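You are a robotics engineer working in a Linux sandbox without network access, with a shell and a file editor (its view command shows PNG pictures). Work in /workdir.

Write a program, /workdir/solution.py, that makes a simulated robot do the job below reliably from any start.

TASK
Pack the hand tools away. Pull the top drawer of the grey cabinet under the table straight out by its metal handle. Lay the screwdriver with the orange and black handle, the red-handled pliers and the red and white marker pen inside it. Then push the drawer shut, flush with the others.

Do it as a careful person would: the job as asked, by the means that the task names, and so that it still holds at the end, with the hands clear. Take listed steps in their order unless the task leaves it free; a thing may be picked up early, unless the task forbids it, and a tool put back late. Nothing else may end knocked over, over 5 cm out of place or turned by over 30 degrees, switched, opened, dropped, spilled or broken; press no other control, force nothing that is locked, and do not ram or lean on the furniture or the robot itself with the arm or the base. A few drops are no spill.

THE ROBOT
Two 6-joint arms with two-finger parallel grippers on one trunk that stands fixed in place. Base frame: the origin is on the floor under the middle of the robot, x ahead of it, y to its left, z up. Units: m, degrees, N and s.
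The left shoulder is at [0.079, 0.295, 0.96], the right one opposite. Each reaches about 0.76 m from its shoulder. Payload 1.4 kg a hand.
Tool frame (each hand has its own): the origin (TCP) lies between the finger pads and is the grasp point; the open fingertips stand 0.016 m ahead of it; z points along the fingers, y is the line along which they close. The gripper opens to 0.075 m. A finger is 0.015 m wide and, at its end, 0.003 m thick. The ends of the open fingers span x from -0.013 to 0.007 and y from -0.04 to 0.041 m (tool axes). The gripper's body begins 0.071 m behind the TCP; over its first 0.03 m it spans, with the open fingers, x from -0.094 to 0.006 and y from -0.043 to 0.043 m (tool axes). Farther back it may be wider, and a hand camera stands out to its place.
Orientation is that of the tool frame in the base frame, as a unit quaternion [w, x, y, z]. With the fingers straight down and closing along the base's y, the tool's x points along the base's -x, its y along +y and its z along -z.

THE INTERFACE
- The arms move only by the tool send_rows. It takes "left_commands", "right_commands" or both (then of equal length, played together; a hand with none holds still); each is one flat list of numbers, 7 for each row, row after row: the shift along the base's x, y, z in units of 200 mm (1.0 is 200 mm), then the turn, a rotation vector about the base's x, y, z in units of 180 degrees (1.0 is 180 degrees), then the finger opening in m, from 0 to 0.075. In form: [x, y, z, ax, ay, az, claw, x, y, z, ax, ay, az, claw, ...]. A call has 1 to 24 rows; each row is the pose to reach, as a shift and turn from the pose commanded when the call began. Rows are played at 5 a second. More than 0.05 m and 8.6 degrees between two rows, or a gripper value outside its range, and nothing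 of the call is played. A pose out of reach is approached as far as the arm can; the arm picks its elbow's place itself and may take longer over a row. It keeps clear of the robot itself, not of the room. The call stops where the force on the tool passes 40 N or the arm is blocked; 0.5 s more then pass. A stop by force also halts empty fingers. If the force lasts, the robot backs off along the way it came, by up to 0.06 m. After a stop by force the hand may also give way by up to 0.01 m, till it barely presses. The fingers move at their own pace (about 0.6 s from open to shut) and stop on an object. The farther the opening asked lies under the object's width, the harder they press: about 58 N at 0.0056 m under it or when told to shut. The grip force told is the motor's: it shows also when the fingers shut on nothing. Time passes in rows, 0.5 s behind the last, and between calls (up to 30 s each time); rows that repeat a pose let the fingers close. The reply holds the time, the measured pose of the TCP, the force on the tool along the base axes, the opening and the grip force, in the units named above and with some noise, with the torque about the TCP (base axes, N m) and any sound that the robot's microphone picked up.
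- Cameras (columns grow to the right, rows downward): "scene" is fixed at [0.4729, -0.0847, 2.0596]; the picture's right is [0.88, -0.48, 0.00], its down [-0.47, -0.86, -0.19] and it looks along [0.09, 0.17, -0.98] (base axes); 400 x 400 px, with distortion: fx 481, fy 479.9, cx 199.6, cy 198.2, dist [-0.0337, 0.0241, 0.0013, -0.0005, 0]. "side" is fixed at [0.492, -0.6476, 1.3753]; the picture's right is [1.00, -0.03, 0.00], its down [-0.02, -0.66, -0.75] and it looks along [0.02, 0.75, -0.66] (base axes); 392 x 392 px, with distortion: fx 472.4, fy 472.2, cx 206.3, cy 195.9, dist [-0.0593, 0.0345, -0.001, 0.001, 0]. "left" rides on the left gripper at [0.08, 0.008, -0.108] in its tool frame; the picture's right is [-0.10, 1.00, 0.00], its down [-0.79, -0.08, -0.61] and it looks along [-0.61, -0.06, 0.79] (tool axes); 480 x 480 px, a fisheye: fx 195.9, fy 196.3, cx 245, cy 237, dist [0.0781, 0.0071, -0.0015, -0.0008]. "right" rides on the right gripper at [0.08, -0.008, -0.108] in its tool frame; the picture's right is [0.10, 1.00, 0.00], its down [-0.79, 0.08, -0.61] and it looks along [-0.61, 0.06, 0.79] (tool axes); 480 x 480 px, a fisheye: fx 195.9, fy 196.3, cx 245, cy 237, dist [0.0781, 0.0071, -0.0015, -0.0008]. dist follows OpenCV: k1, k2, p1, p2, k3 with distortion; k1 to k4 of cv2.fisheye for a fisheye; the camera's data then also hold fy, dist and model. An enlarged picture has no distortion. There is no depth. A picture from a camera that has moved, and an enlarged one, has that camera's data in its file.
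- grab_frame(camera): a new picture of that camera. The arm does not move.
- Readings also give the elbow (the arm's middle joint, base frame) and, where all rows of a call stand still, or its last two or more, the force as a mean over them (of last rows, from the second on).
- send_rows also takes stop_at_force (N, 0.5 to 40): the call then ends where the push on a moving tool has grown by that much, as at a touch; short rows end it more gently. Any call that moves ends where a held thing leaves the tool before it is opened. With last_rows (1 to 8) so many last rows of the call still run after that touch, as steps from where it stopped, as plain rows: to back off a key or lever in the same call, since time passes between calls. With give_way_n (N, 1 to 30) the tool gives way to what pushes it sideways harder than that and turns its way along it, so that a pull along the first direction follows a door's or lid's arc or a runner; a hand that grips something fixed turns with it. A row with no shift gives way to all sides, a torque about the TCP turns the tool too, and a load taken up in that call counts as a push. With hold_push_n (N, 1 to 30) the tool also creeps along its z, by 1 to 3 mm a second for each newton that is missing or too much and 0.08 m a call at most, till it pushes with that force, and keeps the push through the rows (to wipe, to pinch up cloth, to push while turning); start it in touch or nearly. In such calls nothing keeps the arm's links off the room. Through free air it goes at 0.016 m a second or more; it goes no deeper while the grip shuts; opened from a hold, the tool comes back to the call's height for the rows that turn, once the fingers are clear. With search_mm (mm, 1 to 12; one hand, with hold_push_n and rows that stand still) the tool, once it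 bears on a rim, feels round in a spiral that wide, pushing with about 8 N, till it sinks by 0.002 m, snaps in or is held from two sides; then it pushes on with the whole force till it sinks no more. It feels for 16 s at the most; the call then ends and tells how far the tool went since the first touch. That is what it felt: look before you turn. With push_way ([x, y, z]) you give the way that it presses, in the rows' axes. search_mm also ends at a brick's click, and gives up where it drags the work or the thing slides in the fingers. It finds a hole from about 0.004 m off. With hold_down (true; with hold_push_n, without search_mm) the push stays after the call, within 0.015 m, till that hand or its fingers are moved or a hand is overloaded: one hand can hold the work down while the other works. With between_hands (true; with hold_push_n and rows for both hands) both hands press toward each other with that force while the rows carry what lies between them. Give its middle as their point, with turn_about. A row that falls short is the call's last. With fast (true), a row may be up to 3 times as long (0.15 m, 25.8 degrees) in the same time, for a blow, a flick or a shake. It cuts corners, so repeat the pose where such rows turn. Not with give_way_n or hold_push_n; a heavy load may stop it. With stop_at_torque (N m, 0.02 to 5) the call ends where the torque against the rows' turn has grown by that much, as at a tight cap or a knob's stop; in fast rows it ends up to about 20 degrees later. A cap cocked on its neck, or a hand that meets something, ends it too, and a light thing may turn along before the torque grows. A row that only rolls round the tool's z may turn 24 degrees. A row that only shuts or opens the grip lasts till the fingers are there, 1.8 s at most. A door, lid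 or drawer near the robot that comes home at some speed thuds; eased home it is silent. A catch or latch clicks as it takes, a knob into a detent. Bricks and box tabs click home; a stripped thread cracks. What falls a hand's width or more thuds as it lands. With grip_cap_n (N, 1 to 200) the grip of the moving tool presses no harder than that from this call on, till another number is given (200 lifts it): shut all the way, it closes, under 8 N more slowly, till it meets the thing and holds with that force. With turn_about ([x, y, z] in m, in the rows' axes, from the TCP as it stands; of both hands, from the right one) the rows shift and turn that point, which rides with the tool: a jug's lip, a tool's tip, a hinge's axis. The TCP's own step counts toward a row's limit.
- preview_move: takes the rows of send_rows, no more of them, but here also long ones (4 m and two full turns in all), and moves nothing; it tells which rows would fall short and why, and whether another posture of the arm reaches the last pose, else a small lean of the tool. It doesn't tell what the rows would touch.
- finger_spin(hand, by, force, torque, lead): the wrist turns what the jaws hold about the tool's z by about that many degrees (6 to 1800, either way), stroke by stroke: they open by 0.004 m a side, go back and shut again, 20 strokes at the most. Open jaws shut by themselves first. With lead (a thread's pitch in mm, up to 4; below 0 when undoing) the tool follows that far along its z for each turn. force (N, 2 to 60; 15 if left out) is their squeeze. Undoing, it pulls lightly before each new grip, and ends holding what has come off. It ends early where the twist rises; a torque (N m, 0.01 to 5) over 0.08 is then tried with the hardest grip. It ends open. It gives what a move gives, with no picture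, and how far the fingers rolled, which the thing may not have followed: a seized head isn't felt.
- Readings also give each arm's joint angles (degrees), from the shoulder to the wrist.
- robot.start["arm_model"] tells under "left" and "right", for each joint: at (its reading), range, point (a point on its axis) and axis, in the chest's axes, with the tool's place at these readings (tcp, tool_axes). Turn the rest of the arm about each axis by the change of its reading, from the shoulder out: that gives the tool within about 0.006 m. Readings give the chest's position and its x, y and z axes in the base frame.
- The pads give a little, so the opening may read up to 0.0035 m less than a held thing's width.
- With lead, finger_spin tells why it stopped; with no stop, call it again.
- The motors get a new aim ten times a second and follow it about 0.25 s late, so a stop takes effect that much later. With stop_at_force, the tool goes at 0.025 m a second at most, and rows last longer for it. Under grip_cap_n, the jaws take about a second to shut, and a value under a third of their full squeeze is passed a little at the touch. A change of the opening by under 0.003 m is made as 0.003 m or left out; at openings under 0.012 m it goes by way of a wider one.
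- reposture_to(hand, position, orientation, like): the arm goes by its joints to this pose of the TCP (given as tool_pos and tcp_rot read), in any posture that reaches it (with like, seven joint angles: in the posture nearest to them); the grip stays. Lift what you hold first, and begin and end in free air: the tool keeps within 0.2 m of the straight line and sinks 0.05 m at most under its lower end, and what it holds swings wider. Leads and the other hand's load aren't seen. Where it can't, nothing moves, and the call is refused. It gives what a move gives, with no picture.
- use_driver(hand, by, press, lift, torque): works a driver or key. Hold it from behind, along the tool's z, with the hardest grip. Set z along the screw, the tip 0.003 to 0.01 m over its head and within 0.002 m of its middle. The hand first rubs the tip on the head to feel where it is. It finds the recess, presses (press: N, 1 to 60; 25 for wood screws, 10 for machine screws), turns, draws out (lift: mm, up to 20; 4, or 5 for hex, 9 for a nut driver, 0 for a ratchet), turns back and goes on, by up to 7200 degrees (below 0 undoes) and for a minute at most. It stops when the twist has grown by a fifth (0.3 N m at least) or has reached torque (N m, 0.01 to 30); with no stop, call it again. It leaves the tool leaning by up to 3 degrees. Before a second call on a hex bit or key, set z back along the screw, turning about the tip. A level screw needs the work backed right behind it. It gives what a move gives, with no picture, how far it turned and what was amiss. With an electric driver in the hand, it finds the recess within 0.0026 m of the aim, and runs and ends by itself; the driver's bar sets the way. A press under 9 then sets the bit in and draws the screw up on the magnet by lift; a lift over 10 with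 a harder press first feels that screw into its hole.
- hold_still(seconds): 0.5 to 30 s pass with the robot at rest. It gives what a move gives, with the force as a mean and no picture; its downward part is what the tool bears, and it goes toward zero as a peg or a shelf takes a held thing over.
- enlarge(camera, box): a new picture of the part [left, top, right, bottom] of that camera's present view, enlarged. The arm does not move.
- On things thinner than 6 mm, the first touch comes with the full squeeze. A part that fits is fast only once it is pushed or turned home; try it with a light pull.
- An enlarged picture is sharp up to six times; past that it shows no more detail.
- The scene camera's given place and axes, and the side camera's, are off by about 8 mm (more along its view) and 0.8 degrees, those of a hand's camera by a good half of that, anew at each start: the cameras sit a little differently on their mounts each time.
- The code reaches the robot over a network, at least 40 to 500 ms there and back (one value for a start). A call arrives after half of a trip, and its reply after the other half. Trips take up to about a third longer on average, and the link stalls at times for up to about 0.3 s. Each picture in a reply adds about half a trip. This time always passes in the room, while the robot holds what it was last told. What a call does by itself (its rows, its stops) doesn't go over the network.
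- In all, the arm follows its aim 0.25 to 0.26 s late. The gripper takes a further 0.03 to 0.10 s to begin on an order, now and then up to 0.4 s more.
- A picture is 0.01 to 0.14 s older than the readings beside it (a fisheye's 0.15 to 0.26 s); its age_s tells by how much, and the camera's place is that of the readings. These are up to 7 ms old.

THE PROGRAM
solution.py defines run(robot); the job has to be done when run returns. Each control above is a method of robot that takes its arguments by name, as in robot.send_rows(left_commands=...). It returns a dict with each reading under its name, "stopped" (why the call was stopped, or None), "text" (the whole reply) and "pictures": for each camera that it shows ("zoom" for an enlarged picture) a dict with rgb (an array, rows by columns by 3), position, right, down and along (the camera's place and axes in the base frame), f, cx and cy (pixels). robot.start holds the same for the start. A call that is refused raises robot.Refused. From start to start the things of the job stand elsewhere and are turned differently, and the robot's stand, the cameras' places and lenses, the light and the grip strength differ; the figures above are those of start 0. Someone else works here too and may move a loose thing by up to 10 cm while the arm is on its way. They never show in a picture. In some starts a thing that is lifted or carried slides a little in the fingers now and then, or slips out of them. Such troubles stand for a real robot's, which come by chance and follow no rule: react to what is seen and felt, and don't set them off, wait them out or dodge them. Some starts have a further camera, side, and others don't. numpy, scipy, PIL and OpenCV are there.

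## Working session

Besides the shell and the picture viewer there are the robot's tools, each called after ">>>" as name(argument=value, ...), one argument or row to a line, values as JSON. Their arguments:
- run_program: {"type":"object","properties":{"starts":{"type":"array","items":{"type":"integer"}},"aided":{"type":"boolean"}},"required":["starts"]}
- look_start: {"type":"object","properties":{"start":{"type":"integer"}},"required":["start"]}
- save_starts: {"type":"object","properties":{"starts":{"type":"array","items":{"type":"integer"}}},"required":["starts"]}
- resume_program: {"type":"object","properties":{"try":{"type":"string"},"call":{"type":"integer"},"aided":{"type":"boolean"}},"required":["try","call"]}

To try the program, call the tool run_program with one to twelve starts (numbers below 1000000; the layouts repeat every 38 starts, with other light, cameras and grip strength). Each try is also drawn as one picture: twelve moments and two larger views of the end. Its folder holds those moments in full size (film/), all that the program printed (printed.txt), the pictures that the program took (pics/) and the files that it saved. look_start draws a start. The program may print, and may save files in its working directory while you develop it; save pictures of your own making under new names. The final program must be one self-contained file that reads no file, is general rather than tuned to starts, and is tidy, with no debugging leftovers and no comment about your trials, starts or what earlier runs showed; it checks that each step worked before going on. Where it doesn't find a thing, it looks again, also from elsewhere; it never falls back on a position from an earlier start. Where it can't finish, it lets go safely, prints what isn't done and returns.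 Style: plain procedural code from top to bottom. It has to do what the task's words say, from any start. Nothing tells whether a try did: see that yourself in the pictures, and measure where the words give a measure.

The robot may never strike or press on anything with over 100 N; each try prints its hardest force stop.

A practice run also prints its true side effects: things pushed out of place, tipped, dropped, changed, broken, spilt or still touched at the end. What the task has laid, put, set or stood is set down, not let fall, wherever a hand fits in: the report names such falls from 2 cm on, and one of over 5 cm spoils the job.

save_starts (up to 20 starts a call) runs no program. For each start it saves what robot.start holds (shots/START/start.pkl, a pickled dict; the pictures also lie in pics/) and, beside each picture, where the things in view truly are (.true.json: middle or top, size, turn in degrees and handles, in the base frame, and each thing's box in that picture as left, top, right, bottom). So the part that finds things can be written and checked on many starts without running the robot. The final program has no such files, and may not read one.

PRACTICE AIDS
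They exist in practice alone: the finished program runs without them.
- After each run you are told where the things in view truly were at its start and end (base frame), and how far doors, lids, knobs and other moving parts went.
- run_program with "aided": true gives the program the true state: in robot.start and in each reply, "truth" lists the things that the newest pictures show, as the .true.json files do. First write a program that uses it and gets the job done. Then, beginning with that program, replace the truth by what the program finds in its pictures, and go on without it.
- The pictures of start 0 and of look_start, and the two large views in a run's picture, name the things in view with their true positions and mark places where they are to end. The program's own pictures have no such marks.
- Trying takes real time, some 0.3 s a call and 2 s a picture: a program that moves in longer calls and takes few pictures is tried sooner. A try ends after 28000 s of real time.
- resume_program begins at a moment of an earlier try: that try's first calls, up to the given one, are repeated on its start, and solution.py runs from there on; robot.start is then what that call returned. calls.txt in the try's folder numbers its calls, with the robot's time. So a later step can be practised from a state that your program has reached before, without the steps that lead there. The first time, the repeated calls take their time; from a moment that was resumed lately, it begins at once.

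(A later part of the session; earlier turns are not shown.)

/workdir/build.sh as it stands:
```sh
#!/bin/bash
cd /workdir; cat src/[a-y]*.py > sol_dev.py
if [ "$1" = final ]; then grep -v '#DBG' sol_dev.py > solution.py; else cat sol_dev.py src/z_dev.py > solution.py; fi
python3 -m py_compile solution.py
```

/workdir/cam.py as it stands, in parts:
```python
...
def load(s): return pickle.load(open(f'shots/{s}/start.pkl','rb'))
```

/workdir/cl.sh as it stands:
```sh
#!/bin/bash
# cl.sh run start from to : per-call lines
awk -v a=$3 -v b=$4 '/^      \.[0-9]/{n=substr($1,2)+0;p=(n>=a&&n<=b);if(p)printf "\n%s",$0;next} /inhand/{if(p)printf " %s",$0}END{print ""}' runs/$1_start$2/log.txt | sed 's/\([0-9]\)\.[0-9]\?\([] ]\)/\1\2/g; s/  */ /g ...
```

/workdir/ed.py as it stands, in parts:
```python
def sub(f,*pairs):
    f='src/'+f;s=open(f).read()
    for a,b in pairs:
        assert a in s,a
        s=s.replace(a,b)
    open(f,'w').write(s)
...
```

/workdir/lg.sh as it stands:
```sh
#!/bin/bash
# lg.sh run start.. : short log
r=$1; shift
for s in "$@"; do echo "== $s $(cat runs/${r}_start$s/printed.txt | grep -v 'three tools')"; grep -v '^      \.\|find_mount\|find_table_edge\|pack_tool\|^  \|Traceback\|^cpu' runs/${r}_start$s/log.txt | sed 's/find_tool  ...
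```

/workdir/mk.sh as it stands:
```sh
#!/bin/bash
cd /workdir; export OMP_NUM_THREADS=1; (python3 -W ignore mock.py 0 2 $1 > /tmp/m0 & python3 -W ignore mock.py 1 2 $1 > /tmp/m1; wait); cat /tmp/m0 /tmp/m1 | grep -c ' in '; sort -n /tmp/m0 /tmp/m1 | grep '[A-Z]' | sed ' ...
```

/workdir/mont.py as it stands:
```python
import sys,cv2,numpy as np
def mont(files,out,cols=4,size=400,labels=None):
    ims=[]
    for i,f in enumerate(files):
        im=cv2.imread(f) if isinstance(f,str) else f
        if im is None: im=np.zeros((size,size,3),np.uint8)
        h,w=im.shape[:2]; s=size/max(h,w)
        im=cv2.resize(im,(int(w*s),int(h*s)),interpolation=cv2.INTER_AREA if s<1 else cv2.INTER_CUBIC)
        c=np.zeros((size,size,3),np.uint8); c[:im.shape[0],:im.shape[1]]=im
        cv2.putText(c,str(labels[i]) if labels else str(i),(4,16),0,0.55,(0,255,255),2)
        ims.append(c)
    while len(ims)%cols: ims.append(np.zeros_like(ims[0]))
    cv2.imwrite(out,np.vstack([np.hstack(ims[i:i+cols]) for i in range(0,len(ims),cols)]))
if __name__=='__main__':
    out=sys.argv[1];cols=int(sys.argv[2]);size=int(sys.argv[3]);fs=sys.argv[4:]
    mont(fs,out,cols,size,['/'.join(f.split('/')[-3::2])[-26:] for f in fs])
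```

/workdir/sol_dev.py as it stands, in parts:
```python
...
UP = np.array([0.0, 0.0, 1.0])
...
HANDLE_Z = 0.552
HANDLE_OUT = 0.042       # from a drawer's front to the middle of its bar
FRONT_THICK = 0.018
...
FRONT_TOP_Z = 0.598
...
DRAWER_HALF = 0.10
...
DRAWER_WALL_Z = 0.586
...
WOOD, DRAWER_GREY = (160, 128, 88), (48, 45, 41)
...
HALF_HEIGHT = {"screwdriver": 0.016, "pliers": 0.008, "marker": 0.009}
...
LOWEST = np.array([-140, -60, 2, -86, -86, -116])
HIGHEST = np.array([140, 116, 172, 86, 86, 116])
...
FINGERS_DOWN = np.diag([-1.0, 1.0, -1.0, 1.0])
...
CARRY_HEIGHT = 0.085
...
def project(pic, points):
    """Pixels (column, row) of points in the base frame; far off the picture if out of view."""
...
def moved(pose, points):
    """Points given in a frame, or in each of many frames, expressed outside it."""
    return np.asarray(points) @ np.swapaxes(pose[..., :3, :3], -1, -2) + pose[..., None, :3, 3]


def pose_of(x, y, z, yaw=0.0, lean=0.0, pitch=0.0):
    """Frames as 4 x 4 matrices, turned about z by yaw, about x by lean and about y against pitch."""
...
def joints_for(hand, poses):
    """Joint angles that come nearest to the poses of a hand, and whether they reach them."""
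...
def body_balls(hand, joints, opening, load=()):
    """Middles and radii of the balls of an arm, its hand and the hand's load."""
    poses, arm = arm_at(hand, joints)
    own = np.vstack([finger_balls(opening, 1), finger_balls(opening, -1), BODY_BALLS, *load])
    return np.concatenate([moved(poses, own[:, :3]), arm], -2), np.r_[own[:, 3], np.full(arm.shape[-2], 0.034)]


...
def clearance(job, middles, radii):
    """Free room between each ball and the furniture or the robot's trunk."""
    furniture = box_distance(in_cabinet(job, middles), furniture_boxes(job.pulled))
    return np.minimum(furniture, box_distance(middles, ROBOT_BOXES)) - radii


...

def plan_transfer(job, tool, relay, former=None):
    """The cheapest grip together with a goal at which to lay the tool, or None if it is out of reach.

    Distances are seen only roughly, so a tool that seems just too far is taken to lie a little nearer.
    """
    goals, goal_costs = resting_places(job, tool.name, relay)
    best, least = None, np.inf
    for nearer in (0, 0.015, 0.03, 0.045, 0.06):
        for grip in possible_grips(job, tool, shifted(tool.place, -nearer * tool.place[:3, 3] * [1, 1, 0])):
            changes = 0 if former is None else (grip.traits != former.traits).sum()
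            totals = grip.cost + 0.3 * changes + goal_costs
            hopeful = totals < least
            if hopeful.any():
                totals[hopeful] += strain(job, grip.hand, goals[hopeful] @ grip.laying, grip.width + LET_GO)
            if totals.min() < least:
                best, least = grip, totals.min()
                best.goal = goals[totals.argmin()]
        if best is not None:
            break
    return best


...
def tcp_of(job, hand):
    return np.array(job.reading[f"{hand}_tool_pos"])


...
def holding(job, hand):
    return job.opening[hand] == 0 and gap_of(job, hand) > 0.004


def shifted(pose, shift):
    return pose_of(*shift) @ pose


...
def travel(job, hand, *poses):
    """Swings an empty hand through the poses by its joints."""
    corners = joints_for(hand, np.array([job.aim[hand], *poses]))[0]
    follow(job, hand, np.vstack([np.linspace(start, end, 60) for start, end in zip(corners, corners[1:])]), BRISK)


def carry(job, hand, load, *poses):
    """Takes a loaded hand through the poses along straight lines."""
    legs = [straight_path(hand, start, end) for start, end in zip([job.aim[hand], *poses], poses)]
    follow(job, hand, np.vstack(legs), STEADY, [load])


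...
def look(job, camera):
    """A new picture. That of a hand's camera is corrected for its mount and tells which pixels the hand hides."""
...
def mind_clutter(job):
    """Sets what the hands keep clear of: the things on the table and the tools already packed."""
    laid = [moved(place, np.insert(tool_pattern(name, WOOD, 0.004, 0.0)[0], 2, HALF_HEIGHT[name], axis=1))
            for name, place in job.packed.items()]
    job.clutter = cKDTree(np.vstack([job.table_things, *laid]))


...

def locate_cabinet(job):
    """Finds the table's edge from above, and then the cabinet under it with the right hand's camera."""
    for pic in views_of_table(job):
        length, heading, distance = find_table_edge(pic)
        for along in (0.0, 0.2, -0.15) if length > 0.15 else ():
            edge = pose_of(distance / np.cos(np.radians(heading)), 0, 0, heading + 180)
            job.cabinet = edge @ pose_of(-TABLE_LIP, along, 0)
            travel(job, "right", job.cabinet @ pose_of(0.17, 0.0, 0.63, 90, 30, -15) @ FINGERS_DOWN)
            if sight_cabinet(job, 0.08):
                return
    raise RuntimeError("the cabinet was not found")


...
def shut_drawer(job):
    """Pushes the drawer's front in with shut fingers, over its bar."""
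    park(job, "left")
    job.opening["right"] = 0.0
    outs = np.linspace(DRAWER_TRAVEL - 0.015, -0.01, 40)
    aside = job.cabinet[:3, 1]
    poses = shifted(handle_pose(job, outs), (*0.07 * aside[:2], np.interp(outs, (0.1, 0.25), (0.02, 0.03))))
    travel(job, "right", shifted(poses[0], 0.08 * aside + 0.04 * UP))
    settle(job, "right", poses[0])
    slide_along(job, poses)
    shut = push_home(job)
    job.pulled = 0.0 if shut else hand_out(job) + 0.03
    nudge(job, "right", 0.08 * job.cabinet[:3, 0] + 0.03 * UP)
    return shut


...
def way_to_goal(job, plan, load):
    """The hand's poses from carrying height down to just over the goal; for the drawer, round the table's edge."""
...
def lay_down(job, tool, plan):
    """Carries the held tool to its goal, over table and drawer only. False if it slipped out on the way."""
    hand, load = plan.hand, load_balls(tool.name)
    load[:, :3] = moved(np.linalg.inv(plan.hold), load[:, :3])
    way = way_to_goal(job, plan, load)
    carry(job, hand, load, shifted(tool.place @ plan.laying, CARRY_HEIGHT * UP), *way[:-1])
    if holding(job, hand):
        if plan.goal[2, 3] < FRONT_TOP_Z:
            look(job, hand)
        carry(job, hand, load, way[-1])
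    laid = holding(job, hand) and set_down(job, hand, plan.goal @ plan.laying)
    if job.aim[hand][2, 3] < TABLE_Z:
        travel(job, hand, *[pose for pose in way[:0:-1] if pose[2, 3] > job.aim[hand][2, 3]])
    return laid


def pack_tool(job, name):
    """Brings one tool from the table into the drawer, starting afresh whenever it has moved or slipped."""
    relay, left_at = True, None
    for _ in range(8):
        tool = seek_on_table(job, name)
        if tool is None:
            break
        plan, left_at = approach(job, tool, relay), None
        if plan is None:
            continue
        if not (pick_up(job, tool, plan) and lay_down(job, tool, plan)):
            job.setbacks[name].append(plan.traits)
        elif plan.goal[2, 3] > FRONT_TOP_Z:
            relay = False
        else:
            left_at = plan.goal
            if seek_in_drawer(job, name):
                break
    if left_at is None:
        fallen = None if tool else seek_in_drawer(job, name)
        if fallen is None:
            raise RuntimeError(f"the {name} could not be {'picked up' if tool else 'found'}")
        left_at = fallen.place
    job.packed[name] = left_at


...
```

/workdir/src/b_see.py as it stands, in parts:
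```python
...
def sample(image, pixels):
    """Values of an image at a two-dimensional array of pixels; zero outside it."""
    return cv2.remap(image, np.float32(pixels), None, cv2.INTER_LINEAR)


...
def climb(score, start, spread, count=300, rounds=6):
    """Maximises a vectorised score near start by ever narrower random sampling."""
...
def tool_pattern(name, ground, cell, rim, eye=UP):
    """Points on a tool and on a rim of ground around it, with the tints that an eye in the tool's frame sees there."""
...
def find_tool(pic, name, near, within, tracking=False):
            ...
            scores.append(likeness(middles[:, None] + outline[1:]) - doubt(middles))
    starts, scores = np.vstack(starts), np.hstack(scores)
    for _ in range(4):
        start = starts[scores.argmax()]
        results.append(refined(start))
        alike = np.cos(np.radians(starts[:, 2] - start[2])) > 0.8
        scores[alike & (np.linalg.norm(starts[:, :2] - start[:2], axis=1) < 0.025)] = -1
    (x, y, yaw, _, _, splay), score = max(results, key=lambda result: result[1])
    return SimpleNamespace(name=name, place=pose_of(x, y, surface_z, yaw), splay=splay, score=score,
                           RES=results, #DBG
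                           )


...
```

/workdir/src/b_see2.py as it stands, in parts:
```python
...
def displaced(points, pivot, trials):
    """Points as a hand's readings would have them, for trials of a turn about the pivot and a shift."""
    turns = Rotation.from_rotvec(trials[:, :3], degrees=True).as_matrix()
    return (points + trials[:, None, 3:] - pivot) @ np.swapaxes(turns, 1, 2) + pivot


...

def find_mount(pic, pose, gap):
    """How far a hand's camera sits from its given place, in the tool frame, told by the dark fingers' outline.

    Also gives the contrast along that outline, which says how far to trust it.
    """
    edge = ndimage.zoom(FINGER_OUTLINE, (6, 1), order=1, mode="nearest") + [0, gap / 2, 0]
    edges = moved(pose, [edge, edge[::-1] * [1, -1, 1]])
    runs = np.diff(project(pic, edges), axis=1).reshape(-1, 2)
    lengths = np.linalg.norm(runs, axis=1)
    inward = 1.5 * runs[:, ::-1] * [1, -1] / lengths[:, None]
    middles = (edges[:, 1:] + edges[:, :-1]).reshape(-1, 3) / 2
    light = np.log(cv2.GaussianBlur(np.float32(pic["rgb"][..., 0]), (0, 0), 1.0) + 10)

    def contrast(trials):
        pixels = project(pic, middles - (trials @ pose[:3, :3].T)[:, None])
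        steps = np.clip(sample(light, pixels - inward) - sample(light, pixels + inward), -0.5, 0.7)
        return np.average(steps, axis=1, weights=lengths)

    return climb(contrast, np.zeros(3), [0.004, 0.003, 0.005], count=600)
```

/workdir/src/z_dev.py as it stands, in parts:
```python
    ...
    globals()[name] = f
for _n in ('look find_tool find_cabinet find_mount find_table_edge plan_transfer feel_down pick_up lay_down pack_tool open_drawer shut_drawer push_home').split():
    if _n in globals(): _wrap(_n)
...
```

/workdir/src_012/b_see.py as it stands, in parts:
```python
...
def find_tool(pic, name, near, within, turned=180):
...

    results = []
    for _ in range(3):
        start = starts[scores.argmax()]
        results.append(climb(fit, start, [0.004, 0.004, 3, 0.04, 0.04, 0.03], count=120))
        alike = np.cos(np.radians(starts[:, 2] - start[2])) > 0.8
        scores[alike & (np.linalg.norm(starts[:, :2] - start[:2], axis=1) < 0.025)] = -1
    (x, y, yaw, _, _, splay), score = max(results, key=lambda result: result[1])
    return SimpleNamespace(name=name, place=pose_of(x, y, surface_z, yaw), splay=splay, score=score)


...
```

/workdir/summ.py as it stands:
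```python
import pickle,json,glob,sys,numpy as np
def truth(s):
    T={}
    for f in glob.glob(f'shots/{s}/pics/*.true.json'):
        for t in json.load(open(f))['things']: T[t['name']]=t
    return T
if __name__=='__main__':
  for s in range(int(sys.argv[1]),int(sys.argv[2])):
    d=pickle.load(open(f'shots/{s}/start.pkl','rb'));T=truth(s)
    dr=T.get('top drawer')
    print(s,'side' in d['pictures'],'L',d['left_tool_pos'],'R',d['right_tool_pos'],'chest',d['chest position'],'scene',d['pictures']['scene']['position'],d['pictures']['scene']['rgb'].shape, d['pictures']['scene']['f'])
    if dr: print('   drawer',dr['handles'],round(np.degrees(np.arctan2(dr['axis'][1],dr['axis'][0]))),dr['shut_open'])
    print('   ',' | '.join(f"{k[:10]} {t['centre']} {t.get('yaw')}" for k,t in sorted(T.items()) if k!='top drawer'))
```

```bash
cd /workdir; cat mock.py; cat t19.py
```

```text
"""kinematic mock with truth perception"""
import sys,time,pickle,traceback
import sol_dev as S
from sol_dev import *
from summ import truth
N={'screwdriver':'cross screwdriver','pliers':'pliers','marker':'marker pen'}
class Refused(Exception): pass
class Mock:
    Refused=Refused
    def __init__(s,n,rng=None):
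        s.start=pickle.load(open(f'shots/{n}/start.pkl','rb'));T=truth(n);H=T['top drawer']['handles'][0]
        s.cab=pose_of(H[0],H[1],0,-135);s.P={k:pose_of(*T[N[k]]['centre'][:2],TABLE_Z,T[N[k]]['yaw']) for k in N}
        if rng:
            for k in N:
                while True:
                    p=shifted(s.P[k],[*rng.uniform(-.07,.07,2),0])@pose_of(0,0,0,rng.uniform(-180,180) if k!='pliers' else rng.uniform(-30,30))
                    if (np.linalg.inv(s.cab)@p)[0,3]<-0.04 and np.hypot(p[0,3]-.06,p[1,3]-.3)<0.715 and p[0,3]>0.22: break
                s.P[k]=p
        s.r=dict(s.start);s.r['stopped']=None;s.r['text']=''
        s.pose={h:read_pose(SimpleNamespace(reading=s.r),h) for h in SIDE};s.held={};s.pulled=0.;s.worst=(1,'');s.calls=0;s.rows=0;s.self=(1,'');s.over=(0,'');s.jump=(0,'')
    def hold_still(s,seconds): return dict(s.r)
    def grab_frame(s,camera): return dict(pictures=s.start['pictures'])
    def enlarge(s,camera,box): return dict(pictures=dict(zoom=s.start['pictures'][camera]))
    def send_rows(s,left_commands=None,right_commands=None,**kw):
        h='left' if left_commands else 'right';rows=np.reshape(left_commands or right_commands,(-1,7));assert len(rows)<=24
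        s.calls+=1;s.rows+=len(rows)
        d=np.diff(np.vstack([np.zeros(7),rows]),axis=0)
        assert np.linalg.norm(d[:,:3],axis=1).max()*.2<0.05 and np.linalg.norm(d[:,3:6],axis=1).max()*180<8.6,(np.linalg.norm(d[:,:3],axis=1).max()*.2,np.linalg.norm(d[:,3:6],axis=1).max()*180)
        p0=s.pose[h];where='/'.join(f.name for f in traceback.extract_stack()[2:-2])
        for row in rows:
            p=shifted(p0,row[:3]*.2);p[:3,:3]=Rotation.from_rotvec(row[3:6]*np.pi).as_matrix()@p0[:3,:3]
            s.jump=max(s.jump,(round(abs(joints_for(h,p)[0]-joints_for(h,s.pose[h])[0]).max()),where));s.pose[h]=p
            L=np.linalg.inv(s.cab)@p;g=row[6]
            push='shut_drawer' in where
            if push and L[2,3]<.61:
                tip=moved(L,[(0,0,.016)])[0,0]+HANDLE_OUT;s.pulled=max(0,min(s.pulled,tip-.006));p=shifted(p,s.cab[:3,0]*max(0,-tip))
            if g==0 and h not in s.held and not push and 'park' not in where:
                if np.linalg.norm(L[:3,3]-[s.pulled,0,HANDLE_Z])<0.02: s.held[h]=('bar',None)
                for k in N:
                    if np.linalg.norm(moved(s.P[k],tool_balls(k)[:,:3])-p[:3,3],axis=1).min()<0.04: s.held[h]=(k,None)
            if g>0 and h in s.held:
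                k=s.held.pop(h)[0]
                if k in N: P=s.P[k];s.P[k]=pose_of(*P[:3,3],np.degrees(np.arctan2(P[1,0],P[0,0])))
            if h in s.held: g={'bar':.012,'marker':.018,'pliers':.015,'screwdriver':.03}[s.held[h][0]]
            if h in s.held and s.held[h][0]=='pliers' and abs((np.linalg.inv(s.P['pliers'])@p)[1,3])<.008: g=.048
            floor=TABLE_Z if L[0,3]<TABLE_LIP and L[2,3]>0.7 else DRAWER_FLOOR_Z
            low=moved(p,[(x,y*g/2,.016) for x in(-.005,.006) for y in(-1,1)])[:,2].min()
            p=shifted(p,UP*max(0,floor-low));load=[]
            if h in s.held:
                k,rel=s.held[h]
                if k=='bar':
                    s.pulled=float(np.clip(L[0,3],0,.315));p=shifted(p,s.cab[:3,0]*(s.pulled-L[0,3]))
                else:
                    if rel is None or low<floor: rel=np.linalg.inv(p)@shifted(s.P[k],UP*(floor-s.P[k][2,3]));s.held[h]=(k,rel)
                    s.P[k]=p@rel;b=tool_balls(k);b[:,:3]=moved(rel,b[:,:3]);b[:,3]-=0.004;load=[b]
                    c=(np.linalg.inv(s.cab)@s.P[k])[:3,3]
                    if c[0]>0: s.over=max(s.over,(round(max(abs(c[1]),c[0]-s.pulled+0.16),3),k))
            q,ok=joints_for(h,p);m,r=body_balls(h,q,g,load)
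            c=box_distance(moved(np.linalg.inv(s.cab),m),furniture_boxes(s.pulled))-r
            s.worst=min(s.worst,(round(c.min(),3),f'b{c.argmin()} '+where));c=box_distance(m,ROBOT_BOXES)-r
            s.self=min(s.self,(round(c.min(),3),f'b{c.argmin()} '+where))
        s.r[h+'_tool_pos']=p[:3,3].tolist();s.r[h+'_tcp_rot']=np.roll(Rotation.from_matrix(p[:3,:3]).as_quat(),1).tolist();s.r[h+'_finger_gap']=g;s.r[h+'_force']=[0,0,700*max(0,floor-low)]
        return dict(s.r)
PL=[];_ld=S.lay_down
def ld(job,tool,p):
    G=np.linalg.inv(job.cabinet)@p.goal;PL.append(f'{p.hand[0]}{p.cost:.0f}'+('>' if G[2,3]>.7 else f'({G[0,3]*100:.0f},{G[1,3]*100:.0f},{np.degrees(np.arctan2(G[1,0],G[0,0])):.0f})'));return _ld(job,tool,p)
S.lay_down=ld
def one(n,rng=None):
    m=Mock(n,rng)
    S.find_table_edge=lambda pic:(0.6,45.,-m.cab[:3,3]@m.cab[:3,0]-TABLE_LIP+(rng.uniform(-.035,.035) if rng else 0))
    S.find_cabinet=lambda *a:(m.cab,0.8)
    S.find_tool=lambda pic,name,near,*a,**k:SimpleNamespace(name=name,place=m.P[name],splay=0,score=0.8*(abs(m.P[name][2,3]-near[2,3])<0.05))
    def nc(job,pic,tool):
        job.table_things=np.vstack([moved(m.P[k],np.insert(tool_pattern(k,WOOD,0.004,0)[0],2,.012,axis=1)) for k in N if k!=tool.name])
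    S.print=lambda t:None if 'three' in t else print(n,t)
    S.note_clutter=nc;t=time.time();err=''
    try: S.run(m)
    except Exception as e: err=repr(e)+'/'.join(f.name for f in traceback.extract_tb(e.__traceback__)[2:])
    err+=' '.join(PL);PL.clear()
    f=lambda w:f'{w[0]} {w[1]}'
    print(n,'in' if all(p[2,3]<.6 for p in m.P.values()) else 'NOT',round(m.pulled,3) or '',err,'ROOM '+f(m.worst) if m.worst[0]<-0.0025 else '','SELF '+f(m.self) if m.self[0]<0.005 else '','OVER '+f(m.over) if m.over[0]>0.07 else '','JUMP '+f(m.jump) if m.jump[0]>15 else '',flush=True)
if __name__=='__main__':
    rng=np.random.default_rng(int(sys.argv[3])) if len(sys.argv)>3 else None
    for n in range(int(sys.argv[1]),38,int(sys.argv[2])): one(n,rng)
import sys,re,pickle,glob
from sol_dev import *
from summ import truth
run,s=sys.argv[1:3];H=truth(int(s)%38)['top drawer']['handles'][0];cab=pose_of(H[0],H[1],0,-135)
L=open(f'runs/{run}_start{s}/log.txt').read()
for n in sys.argv[3:]:
    m=re.search(rf'^      \.{n} (\w).*\[([-\d ]+)\]$',L,re.M);h={'l':'left','r':'right'}[m[1]];q=np.array(m[2].split(),float)
    tcp=np.array(re.search(r'\[([-\d. ]+)\]',m[0])[1].split(),float)/1000
    c=[(np.linalg.norm(pose_at(h,qq)[:3,3]-tcp),tuple(qq)) for a in(1,-1) for b in(1,-1) for d in(1,-1) for qq in [np.array([a*q[0],q[1],q[2],q[3],b*(q[4]-90),d*q[5]])]]
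    e,q=min(c);M,r=body_balls(h,np.array(q),.018);C=moved(np.linalg.inv(cab),M)
    t=box_distance(C,furniture_boxes(.29))-r;b=box_distance(M,ROBOT_BOXES)-r
    print(n,round(e,3),np.round(q),'furn',(t[12:]*1000).round().astype(int),'robot',(b[20:]*1000).round().astype(int))
```

```bash
cd /workdir; cat > t33.py <<'E'
import sys,pickle,glob
from sol_dev import *
from mont import mont
F=[]
for f in sorted(glob.glob('runs/016_*/p*_[lr]*.pkl')):
    d=pickle.load(open(f,'rb'));h=f.split('_')[-1][:-4];r=d['reading']
    if r[h+'_tool_pos'][2]<0.69 and d['pulled']>.2 and r[h+'_finger_gap']<.07: F.append((f,h,d))
print(len(F))
ims=[];lab=[]
for f,h,d in F:
    pic=d['pic'];im=np.clip(pic['rgb'][...,::-1]*1.6,0,255).astype(np.uint8);C=d['cabinet'];p=d['pulled']
    pts=[(x,y,.586) for x in np.arange(p-.4,p-.06,.02) for y in (-.101,.101)]+[(p-.06,y,.598) for y in np.arange(-.1,.1,.02)]
    for u,v in project(pic,moved(C,pts)): cv2.circle(im,(int(u),int(v)),1,(0,255,0),-1)
    ims.append(im);lab.append(f[14:-4])
mont(ims,'v/a.png',6,300,lab)
E
python3 t33.py
```

```text
18
```

View /workdir/v/a.png

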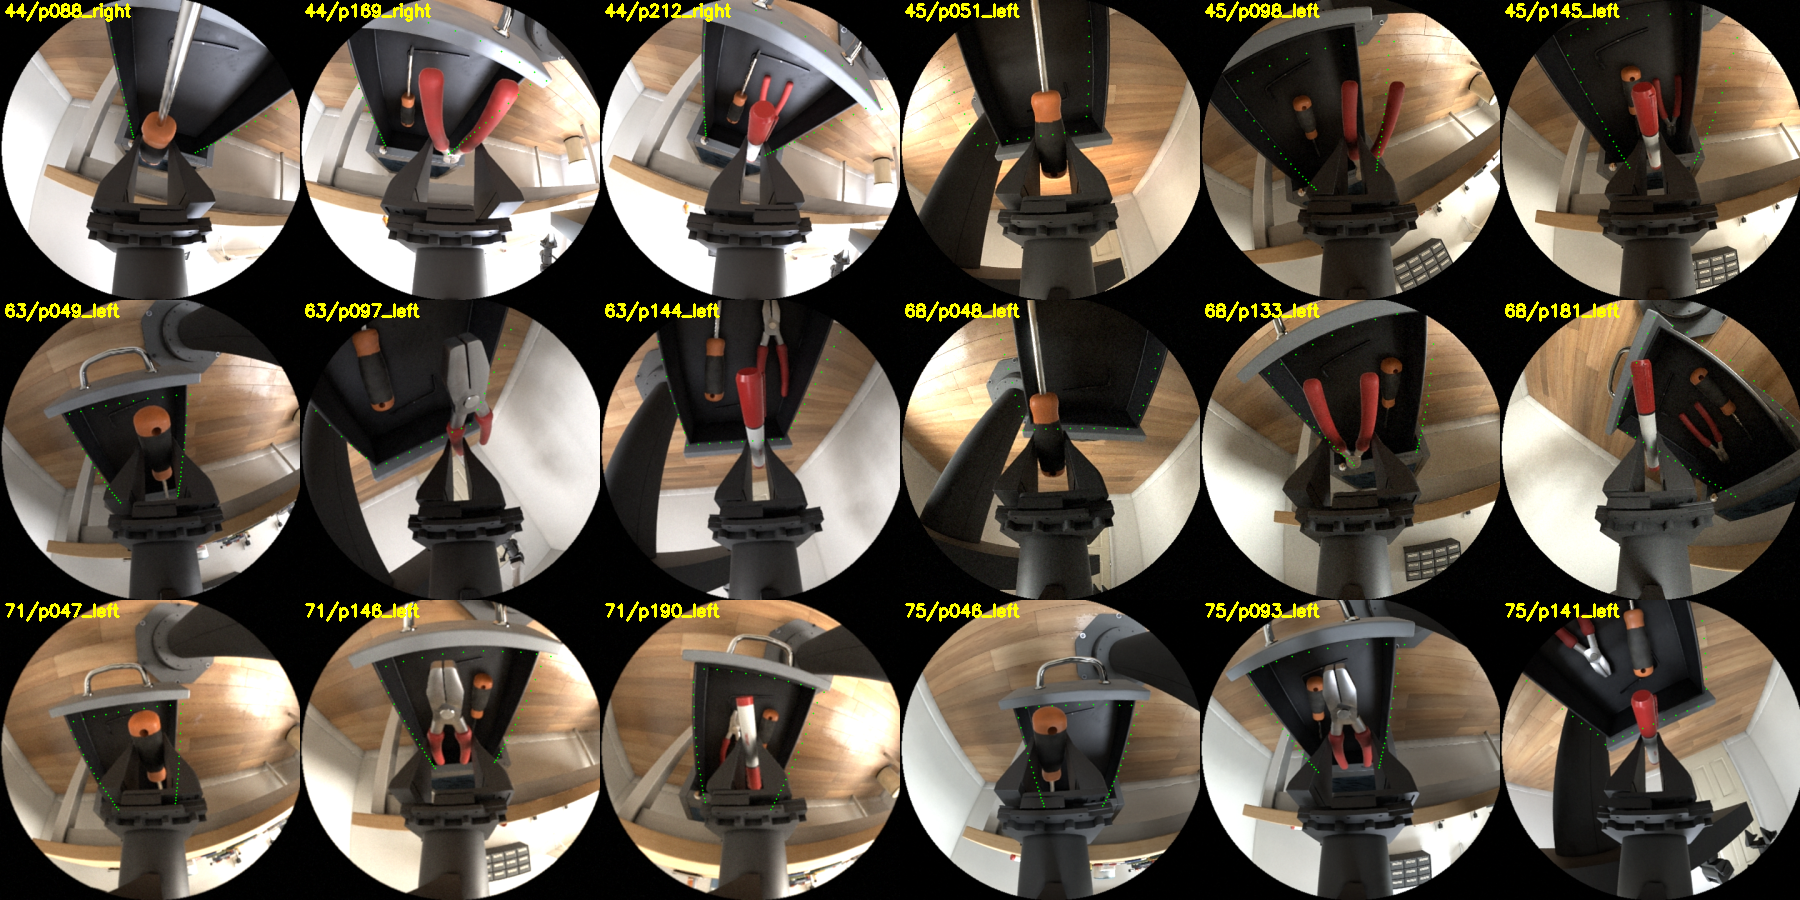

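```bash
cd /workdir; cat > /tmp/e.py <<'E'
from ed import *
sub('b_see2.py',('''def find_mount(''','''def find_drawer(pic, tcp, cabinet, pulled):
    """Fits the rim round the open drawer's dark inside. Gives how far it lies across, and its yaw."""
    front = pulled - HANDLE_OUT - FRONT_THICK
    rim = np.array([[(x, side * DRAWER_HALF, DRAWER_WALL_Z), (0, side, 0)]
                    for x in np.linspace(-0.02, front, 30) for side in (-1, 1)]
                   + [[(front, y, FRONT_TOP_Z), (1, 0, 0)] for y in np.linspace(-0.09, 0.09, 15)])
    pivot = moved(np.linalg.inv(cabinet), [tcp])[0]
    light = np.log(cv2.GaussianBlur(np.float32(pic["rgb"][..., 1]), (0, 0), 1.2) + 15)
    shown, spread = np.float32(pic["shown"]), np.array([4, 4, 4, 0.02, 0.02, 0.012])

    def contrast(trials):
        inner, outer = [project(pic, moved(cabinet, displaced(rim[:, 0] + gap * rim[:, 1], pivot, trials)))
                        for gap in (0.002 - width, 0.002 + width)]
        steps = np.clip(sample(light, outer) - sample(light, inner), -0.3, 0.7)
        return (steps * sample(shown, inner) * sample(shown, outer)).sum(1) - 0.3 * ((trials / spread) ** 2).sum(1)

    fit = np.zeros(6)
    for width, scale in ((0.02, 1), (0.008, 0.5), (0.004, 0.2)):
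        fit, score = climb(contrast, fit, scale * spread, 400, 8)
    return fit, score


def find_mount('''))
E
python3 /tmp/e.py 2>&1 | tail -3 || true; cat ed.py
```

```text
def sub(f,*pairs):
    f='src/'+f;s=open(f).read()
    for a,b in pairs:
        assert a in s,a
        s=s.replace(a,b)
    open(f,'w').write(s)
def between(f,a,b,new):
    f='src/'+f;s=open(f).read();i=s.index(a);j=s.index(b,i+1) if b else len(s);open(f,'w').write(s[:i]+new+s[j:])
```

```bash
cd /workdir; ./build.sh; cat > t33.py <<'E'
import sys,pickle,glob,re,time
from sol_dev import *
from mont import mont
F=[]
for f in sorted(glob.glob(f'runs/{sys.argv[1]}*/p*_[lr]*.pkl')):
    d=pickle.load(open(f,'rb'));h=f.split('_')[-1][:-4];r=d['reading']
    if r[h+'_tool_pos'][2]<0.69 and d['pulled']>.2 and r[h+'_finger_gap']<.07: F.append((f,h,d))
ims=[];lab=[]
for f,h,d in F:
    pic=d['pic'];im=np.clip(pic['rgb'][...,::-1]*1.6,0,255).astype(np.uint8);C=d['cabinet'];p=d['pulled'];tcp=d['reading'][h+'_tool_pos']
    t=time.time();fit,sc=find_drawer(pic,tcp,C,p);t=time.time()-t
    n=int(f.split('/p')[1][:3]);L=open(f[:f.rindex('/')]+'/log.txt').read().splitlines()
    g=[l for l in L if ' plan_transfer ' in l and int(l.split()[0])<n][-1].split('goal<')[1].split('>')[0];tr=[l for l in L if ' lay_down ' in l and not l.startswith('!!') and int(l.split()[0])>n][0].split('TRUE<')[1].split('>')[0]
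    e=np.array(tr.split(','),float)-np.array(g.split(','),float)
    print(f[14:-4],(fit*[1,1,1,1e3,1e3,1e3]).round().astype(int),round(sc),'landed',round(e[0]*1e3),round(e[1]*1e3),round((e[3]+180)%360-180),round(t,1))
    pts=np.array([(x,y,.586) for x in np.arange(p-.4,p-.06,.02) for y in (-.101,.101)]+[(p-.06,y,.598) for y in np.arange(-.1,.1,.02)])
    for u,v in project(pic,moved(C,displaced(pts,moved(np.linalg.inv(C),[tcp])[0],fit[None])[0])): cv2.circle(im,(int(u),int(v)),2,(0,255,0),-1)
    ims.append(im[:340]);lab.append(f[14:-4])
mont(ims,'v/a.png',6,260,lab)
E
python3 t33.py 016
```

```text
44/p088_right [  1   2   1 -12   2  -8] 40 landed 10 0 1 0.1
44/p169_right [ -1   3   0 -19   7 -15] 36 landed 5 7 -1 0.1
44/p212_right [  2   1   2 -25   2 -11] 46 landed 9 1 -1 0.1
45/p051_left [  3  -2   3  12  30 -12] 33 landed -31 -32 -8 0.1
45/p098_left [  5  -1   2  15  27 -15] 38 landed -28 -20 2 0.1
45/p145_left [ 3 -2  1  6 36 -8] 36 landed -23 -38 -3 0.1
63/p049_left [ 0 -3  1  3  1 -6] 34 landed -20 0 -3 0.1
63/p097_left [  1  -3   0  -1  -2 -11] 22 landed -22 19 0 0.1
63/p144_left [  0  -2   1   5  -1 -14] 36 landed -16 -1 -3 0.1
68/p048_left [  2  -2  -5 -13   7 -10] 27 landed -18 -14 -8 0.1
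68/p133_left [  1  -1  -2   0   9 -11] 36 landed -11 -2 0 0.1
68/p181_left [  3   1  -3   3   7 -13] 33 landed -15 -11 -1 0.1
71/p047_left [ 0 -2 -4  1  4 -9] 28 landed -16 -2 -3 0.1
71/p146_left [  1   0  -2   0   4 -10] 44 landed 4 -12 -1 0.1
71/p190_left [  3   1  -2   7  -1 -12] 44 landed -8 -9 0 0.1
75/p046_left [ 0 -3  4 -5  5 -8] 31 landed -7 7 -16 0.1
75/p093_left [  0  -3   1  -2   2 -13] 44 landed -6 -9 -2 0.1
75/p141_left [ -2  -2   3  -1   3 -22] 33 landed 2 -20 -4 0.1
```

View /workdir/v/a.png

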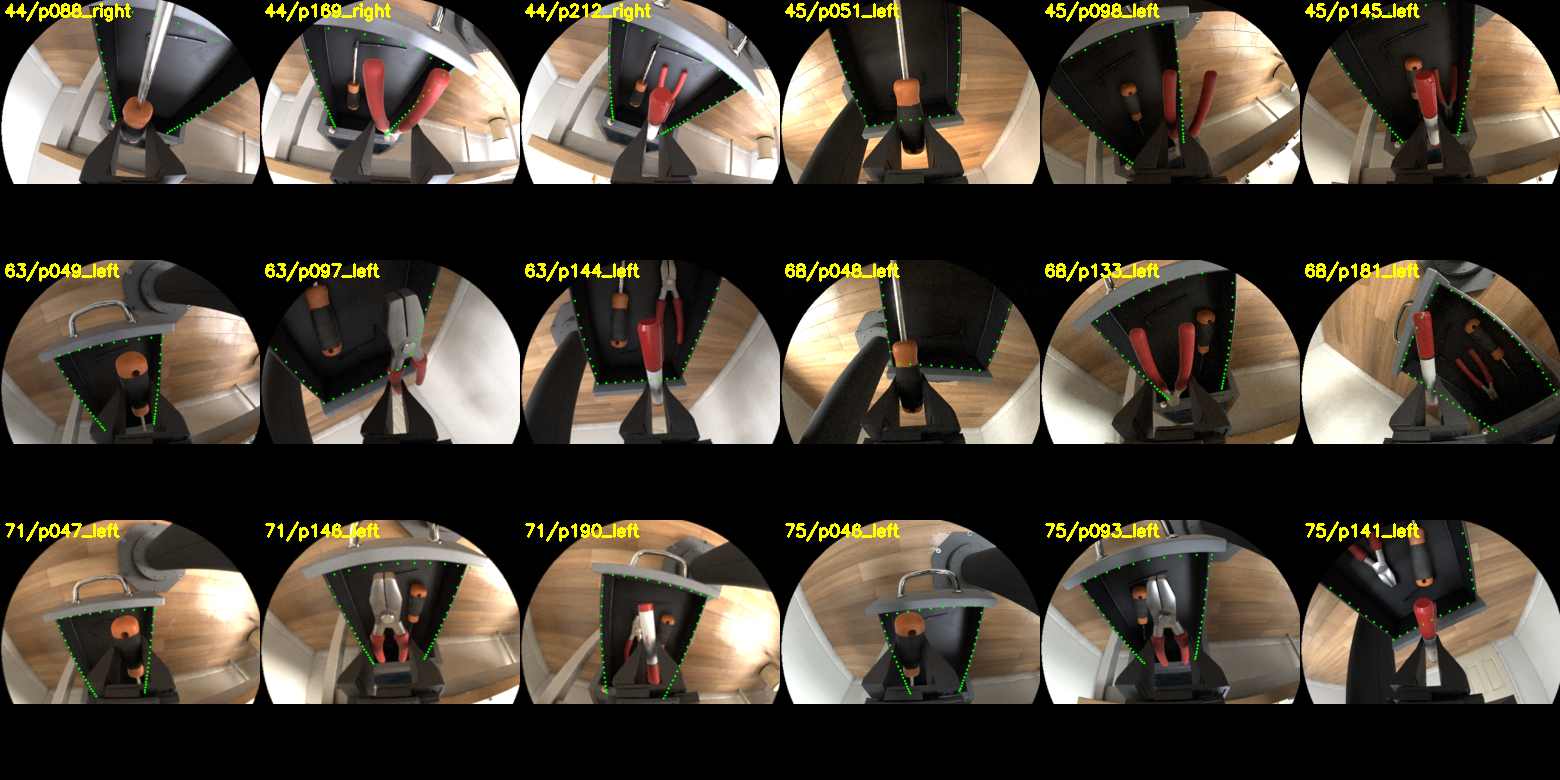

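```bash
cd /workdir; for d in runs/016_* runs/013_*; do echo $d $(grep find_cabinet $d/log.txt | tail -1 | sed 's/.*ERR//') $(grep ' open_drawer' $d/log.txt | grep -v '!!') $(grep ' push_home' $d/log.txt| grep -v '!!'); done; grep -c forearm runs/01[36]_*/log.txt | grep -v ':0'
```

```text
runs/016_start44 <0.006,-0.005,0.012,-2> 19 open_drawer None 0.299 true 0.2996 240 push_home True (-0.035 0.072 0.578)
runs/016_start45 <-0.014,-0.035,0.038,0> 24 open_drawer None 0.308 true 0.3016 175 push_home True (-0.019 0.070 0.608)
runs/016_start63 <-0.004,0.002,-0.017,1> 20 open_drawer None 0.299 true 0.2924 174 push_home True (-0.024 0.072 0.547)
runs/016_start68 <-0.004,-0.008,0.013,-0> 20 open_drawer None 0.301 true 0.2932 209 push_home True (-0.024 0.073 0.580)
runs/016_start71 <0.006,0.003,-0.006,-1> 20 open_drawer None 0.289 true 0.29 219 push_home True (-0.032 0.072 0.560)
runs/016_start75 <0.001,-0.001,0.000,-3> 19 open_drawer None 0.287 true 0.2899 170 push_home True (-0.031 0.069 0.570)
runs/013_start40 <-0.001,-0.009,0.005,-1> 17 open_drawer None 0.298 true 0.292 153 push_home True (-0.029 0.071 0.573)
runs/013_start44 <0.001,-0.004,0.006,-2> 16 open_drawer None 0.294 true 0.292 224 push_home True (-0.029 0.074 0.574)
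runs/013_start45 <-0.010,-0.024,-0.016,0>
runs/013_start48 <-0.005,0.001,-0.001,-1> 16 open_drawer None 0.291 true 0.2885 238 push_home True (-0.029 0.073 0.564)
runs/013_start49 <-0.007,0.001,-0.002,-0> 16 open_drawer None 0.308 true 0.2998 263 push_home True (-0.025 0.071 0.564)
runs/013_start50 <-0.001,0.000,-0.004,-0> 17 open_drawer None 0.303 true 0.3018 182 push_home True (-0.027 0.069 0.562)
runs/013_start55 <0.005,-0.002,0.007,-1> 16 open_drawer None 0.298 true 0.3 193 push_home True (-0.028 0.071 0.577)
runs/013_start56 <-0.006,0.000,-0.007,-0> 17 open_drawer None 0.294 true 0.2913 155 push_home True (-0.024 0.071 0.557)
runs/013_start60 <-0.001,-0.004,0.006,-1> 17 open_drawer None 0.297 true 0.2957 162 push_home True (-0.028 0.070 0.574)
runs/013_start61 <-0.005,-0.003,-0.007,1> 16 open_drawer None 0.303 true 0.2982 193 push_home True (-0.025 0.072 0.560)
runs/013_start73 <-0.002,0.004,-0.015,-1> 17 open_drawer None 0.285 true 0.3078 157 push_home True (-0.030 0.072 0.550)
runs/013_start75 <0.001,-0.002,0.001,-3> 16 open_drawer None 0.277 true 0.2931 135 push_home True (-0.032 0.067 0.568)
runs/016_start45/log.txt:7
runs/016_start68/log.txt:2
```

```bash
cd /workdir; cat > t34.py <<'E'
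from sol_dev import *
from summ import truth
Hs=[truth(n)['top drawer']['handles'][0] for n in range(38)]
print(np.ptp(Hs,axis=0),np.mean(Hs,axis=0))
for name,x,y,dz,gap in (('push',-.028,.07,.02,0),('push',-.028,.07,.01,0),('push',-.028,.08,0,0),('bar',0,0,0,.045),('look',0,0,0,.045)):
  for lean in (52,58,64,70,76):
    R=[];ok=[];M=[];F=[]
    for H in Hs:
        cab=pose_of(H[0],H[1],0,-135);job=SimpleNamespace(cabinet=cab,pulled=0)
        p=cab@pose_of(x,y,HANDLE_Z+dz,90,lean,0)@FINGERS_DOWN
        if name=='look': p=p@pose_of(0,0,-.055)
        q,o=joints_for('right',p);c=clearance(job,*body_balls('right',q,gap));R.append(c[20:].min());F.append(c[12:20].min());ok.append(o);M.append(np.minimum(q-LOWEST,HIGHEST-q).min())
    print(name,dz,lean,sum(ok),'arm',np.round([min(R),np.median(R)],3),'body',np.round(min(F),3),'margin',np.round([min(M),np.median(M)]))
E
python3 t34.py; ./cl.sh 016 45 166 176
```

```text
[0.141 0.141 0.   ] [0.48497368 0.01021053 0.552     ]
push 0.02 52 38 arm [0.019 0.02 ] body 0.039 margin [11. 23.]
push 0.02 58 38 arm [0.036 0.037] body 0.046 margin [ 9. 20.]
push 0.02 64 38 arm [0.053 0.053] body 0.053 margin [ 5. 16.]
push 0.02 70 37 arm [0.063 0.07 ] body 0.055 margin [ 0. 11.]
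push 0.02 76 28 arm [0.064 0.086] body 0.05 margin [0. 6.]
push 0.01 52 38 arm [0.021 0.022] body 0.039 margin [ 7. 21.]
push 0.01 58 38 arm [0.039 0.04 ] body 0.046 margin [ 5. 18.]
push 0.01 64 38 arm [0.057 0.057] body 0.053 margin [ 1. 14.]
push 0.01 70 37 arm [0.061 0.074] body 0.053 margin [0. 9.]
push 0.01 76 23 arm [0.045 0.091] body 0.033 margin [0. 3.]
push 0 52 37 arm [0.025 0.026] body 0.039 margin [ 6. 18.]
push 0 58 37 arm [0.043 0.044] body 0.046 margin [ 3. 15.]
push 0 64 37 arm [0.061 0.062] body 0.053 margin [ 0. 11.]
push 0 70 28 arm [0.05 0.08] body 0.04 margin [0. 6.]
push 0 76 11 arm [0.044 0.089] body 0.029 margin [0. 0.]
bar 0 52 38 arm [0.05  0.051] body 0.067 margin [17. 23.]
bar 0 58 38 arm [0.057 0.069] body 0.074 margin [12. 19.]
bar 0 64 38 arm [0.049 0.086] body 0.081 margin [ 4. 14.]
bar 0 70 37 arm [0.044 0.087] body 0.087 margin [0. 7.]
bar 0 76 36 arm [0.038 0.08 ] body 0.083 margin [0. 1.]
look 0 52 38 arm [0.052 0.09 ] body 0.086 margin [12. 27.]
look 0 58 38 arm [0.046 0.105] body 0.1 margin [ 1. 16.]
look 0 64 37 arm [0.039 0.099] body 0.114 margin [0. 7.]
look 0 70 15 arm [0.036 0.091] body 0.108 margin [0. 0.]
look 0 76 13 arm [0.033 0.085] body 0.102 margin [0. 0.]

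 .166 r8 [268 -176 597] lag [3 -2 2] rot [-0 -0 -0] F [-0 -2 3] gap 0 35 [9 66 127 -11 70 52]
 .167 r1 [266 -173 594] lag [4 -2 0] rot [-0 -0 0] F [1 -1 1] gap 0 35 [10 67 127 -12 70 52]
 .168 r24 [443 18 600] lag [-13 -6 -7] rot [-0 3 0] F [-4 -3 2] gap 0 34 [30 78 100 -41 76 79]
 .169 r3 [469 48 603] lag [-10 -2 -2] rot [-0 2 1] F [-6 -5 8] gap 0 35 [32 82 92 -43 78 81]
 .170 r2 [469 48 604] lag [-13 -5 -2] rot [-0 2 1] F [-9 -6 9] gap 0 35 [32 82 92 -43 78 81]
 .171 r2 [472 50 605] lag [-13 -6 -0] rot [0 1 1] F [-14 -10 11] gap 0 34 [32 83 92 -45 78 81]
 .172 r2 [478 52 607] lag [-12 -8 0] rot [1 -0 1] F [-18 -12 12] gap 0 35 [32 84 91 -47 78 81]
 .173 r2 [484 54 608] lag [-9 -10 2] rot [2 -2 0] F [-23 -17 16] gap 0 34 [32 85 90 -50 79 82]
 .174 r2 [486 54 608] lag [-11 -13 2] rot [3 -4 0] F [0 0 -2] gap 0 35 [32 86 90 -52 79 82]
 .175 r2 [486 55 608] lag [-2 -2 -0] rot [-0 0 0] F [-2 -1 -1] gap 0 35 [32 86 89 -51 79 82]
 .176 r8 [428 1 630] lag [-4 0 -7] rot [-1 2 -0] F [0 2 -6] gap 0 35 [30 76 114 -64 77 81]
```

```bash
cd /workdir; ./lg.sh 016 71 | sed -n 1,40p; ./cl.sh 016 71 70 80; grep '## moved' runs/016_start71/log.txt
```

```text
== 71 

8 cab ( .861) <.004,.004,.000,-1>
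11 cab ( .848) <.006,.003,-.006,-1>
20 open_drawer None .289 true .29
23 scr .68 s <-.025,.029,-.015,0> [L 0 0 5 0 .4 <.080,-.040,180>] 
26 scr .69 l <-.013,-.004,-.015,-3> [L 0 0 5 0 .4 <.080,-.040,180>] 
29 scr .68 l <-.015,-.003,-.015,-3> fd -.000 pick True fd -.000 
61 lay True TRUE<.064,-.042,.531,177>t22
67 scr .64 rD <-.016,.010,-.015,-1>
70 pli .68 sp-.01 s <.035,-.004,-.008,0> [L 180 2 -5 35 2.3 <.060,.030,-0>] 
73 pli .73 sp-.02 l <-.008,.004,-.008,-1> [L 180 2 -15 40 3.2 <.060,.040,-0>] 
## moved 74 pliers [-33. 21. .] 10.0
76 pli .68 sp.23 l <.002,.013,-.008,-13> [L 180 2 -5 40 2.4 <.060,.040,-0>] 
79 pli .76 sp.21 l <-.004,.011,-.008,-14> [L 180 2 -5 40 2.4 <.060,.040,-0>] 
82 pli .73 sp.21 l <.003,.008,-.008,-15> fd .007 pick True 
97 lay False TRUE<-.379,-.235,.771,16>t3
99 pli .63 sp-.01 s <.032,.001,-.011,-1> [L 180 0 0 25 1.1 <.060,.030,-0>] 
102 pli .69 sp-.01 l <-.009,.005,-.011,-1> [L 180 0 0 25 1.6 <.060,.030,-0>] 
105 pli .72 sp-.03 l <-.004,.004,-.011,-2> fd .004 pick True 
120 lay False TRUE<-.379,-.240,.771,15>t3
122 pli .60 sp-.03 s <.032,.001,-.011,0> [L 180 0 0 25 2.3 <.060,.030,-0>] 
125 pli .69 sp-.03 l <-.005,.005,-.011,-1> [L 180 0 0 25 2.6 <.060,.030,-0>] 
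128 pli .69 sp-.01 l <.002,.004,-.011,-1> fd .004 pick True fd .004 
157 lay True TRUE<.064,.018,.523,-1>t1
163 pli .68 sp-.03 rD <.011,-.003,-.007,-1>
166 mar .74 s <-.035,.005,-.009,-1> [L 0 3 0 -5 .3 <.120,.000,-165>] 
169 mar .76 l <-.006,.000,-.009,-3> [L 0 3 0 -5 .3 <.120,.000,-165>] 
172 mar .79 l <-.007,.003,-.009,-3> fd -.002 pick True fd .009 
## moved 199 marker pen [ . 4. -9.] .0
201 lay True TRUE<.112,-.009,.525,-165>t14
207 mar .70 rD <-.009,.015,-.009,-1>
IN <.064,-.042,.531,176>t22 <.064,.018,.523,1>t1 <.112,-.009,.525,-165>t14 <.170,-.000,.518,100>t0 .29
!! 217 run/shut_drawer/push_home/nudge/reach {'heard': 'click'}
219 push_home True (-.032 .072 .560)
220 shut_drawer True 

 .71 l17 [593 555 904] lag [2 -0 2] rot [-0 -0 -0] F [10 4 1] gap 0.0749 0 [-22 62 32 57 110 41]
 .74 l3 [626 598 833] lag [1 0 7] rot [0 -0 0] F [7 3 1] gap 0.0749 0 [-26 64 48 27 105 40]
 .77 l3 [590 611 904] lag [1 -1 -0] rot [-0 -0 -0] F [-7 -4 -3] gap 0.0749 0 [-28 62 33 48 109 32]
 .80 l3 [600 618 836] lag [2 1 9] rot [0 -0 0] F [8 3 0] gap 0.0749 0 [-28 66 42 35 108 31]
## moved 74 pliers [-33.  21.   0.] 10.0
## moved 199 marker pen [ 0.  4. -9.] 0.0
```

```bash
cd /workdir; cat > /tmp/e.py <<'E'
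import sys; sys.path.insert(0,'.')
from ed import *
sub('b_see2.py',('''Gives how far it lies across, and its yaw."""''','''Gives how far across it lies from its supposed place."""'''),
('''        fit, score = climb(contrast, fit, scale * spread, 400, 8)
    return fit, score
''','''        fit, score = climb(contrast, fit, scale * spread, 400, 8)
    return fit[4] if score > 0.15 * len(rim) else 0.0
'''))
sub('f_job.py',('''def locate_cabinet(job):''','''def sight_drawer(job, plan):
    """Corrects the cabinet's frame and the goal by where the laying hand's camera sees the drawer."""
    shift = find_drawer(look(job, plan.hand), tcp_of(job, plan.hand), job.cabinet, job.pulled)
    job.cabinet, plan.goal = shifted(np.array([job.cabinet, plan.goal]), shift * job.cabinet[:3, 1])
    job.track = [(out, across - shift, z) for out, across, z in job.track]


def locate_cabinet(job):'''),
('''    way = way_to_goal(job, plan, load)
    carry(job, hand, load, shifted(tool.place @ plan.laying, CARRY_HEIGHT * UP), *way[:-1])
    if holding(job, hand):
        if plan.goal[2, 3] < FRONT_TOP_Z:
            look(job, hand)
        carry(job, hand, load, way[-1])
''','''    carry(job, hand, load, shifted(tool.place @ plan.laying, CARRY_HEIGHT * UP), *way_to_goal(job, plan, load)[:-1])
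    if holding(job, hand) and plan.goal[2, 3] < FRONT_TOP_Z:
        sight_drawer(job, plan)
    way = way_to_goal(job, plan, load)
    if holding(job, hand):
        carry(job, hand, load, *way[-2:])
'''),
('''    laid = [moved(place, np.insert(tool_pattern(name, WOOD, 0.004, 0.0)[0], 2, HALF_HEIGHT[name], axis=1))
            for name, place in job.packed.items()]
''','''    outlines = {name: np.insert(tool_pattern(name, WOOD, 0.004, 0)[0], 2, z, axis=1) for name, z in HALF_HEIGHT.items()}
    laid = [moved(job.cabinet @ place, outlines[name]) for name, place in job.packed.items()]
'''),
('''    job.packed[name] = left_at
''','''    job.packed[name] = np.linalg.inv(job.cabinet) @ left_at
'''),
('''    travel(job, "right", shifted(poses[0], 0.08 * aside''','''    poses = poses @ pose_of(0, 0, 0, lean=np.interp(outs, (0, 0.15), (-10, 0)))    # keeps the wrist off the table
    travel(job, "right", shifted(poses[0], 0.08 * aside'''))
sub('b_see.py',('''splay=splay, score=score,
                           RES=results, #DBG
                           )''','''splay=splay, score=score)'''))
sub('z_dev.py',('find_cabinet find_mount','find_cabinet find_drawer find_mount'))
E
python3 /tmp/e.py; ./build.sh; sed -i "s/    S.find_cabinet=lambda \*a:(m.cab,0.8)/&;S.find_drawer=lambda *a:0./" mock.py; python3 -c "
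from sol_dev import *
a=pose_of(0,0,0,90,52,0)@FINGERS_DOWN@pose_of(0,0,0,lean=-10);print(np.abs(a-pose_of(0,0,0,90,62,0)@FINGERS_DOWN).max())"; ./mk.sh
```

```text
1.1102230246251565e-16
38
5 in SELF 0.0 b27 pick_up/set_fingers/reach 
15 in l0> l5> l1> JUMP 16 ld/lay_down/carry/follow
17 in l1> SELF -0.001 b19 pick_up/nudge/reach 
18 in l3> JUMP 16 ld/lay_down/carry/follow
31 in SELF 0.0 b9 pick_up/feel_down/nudge/reach 
```

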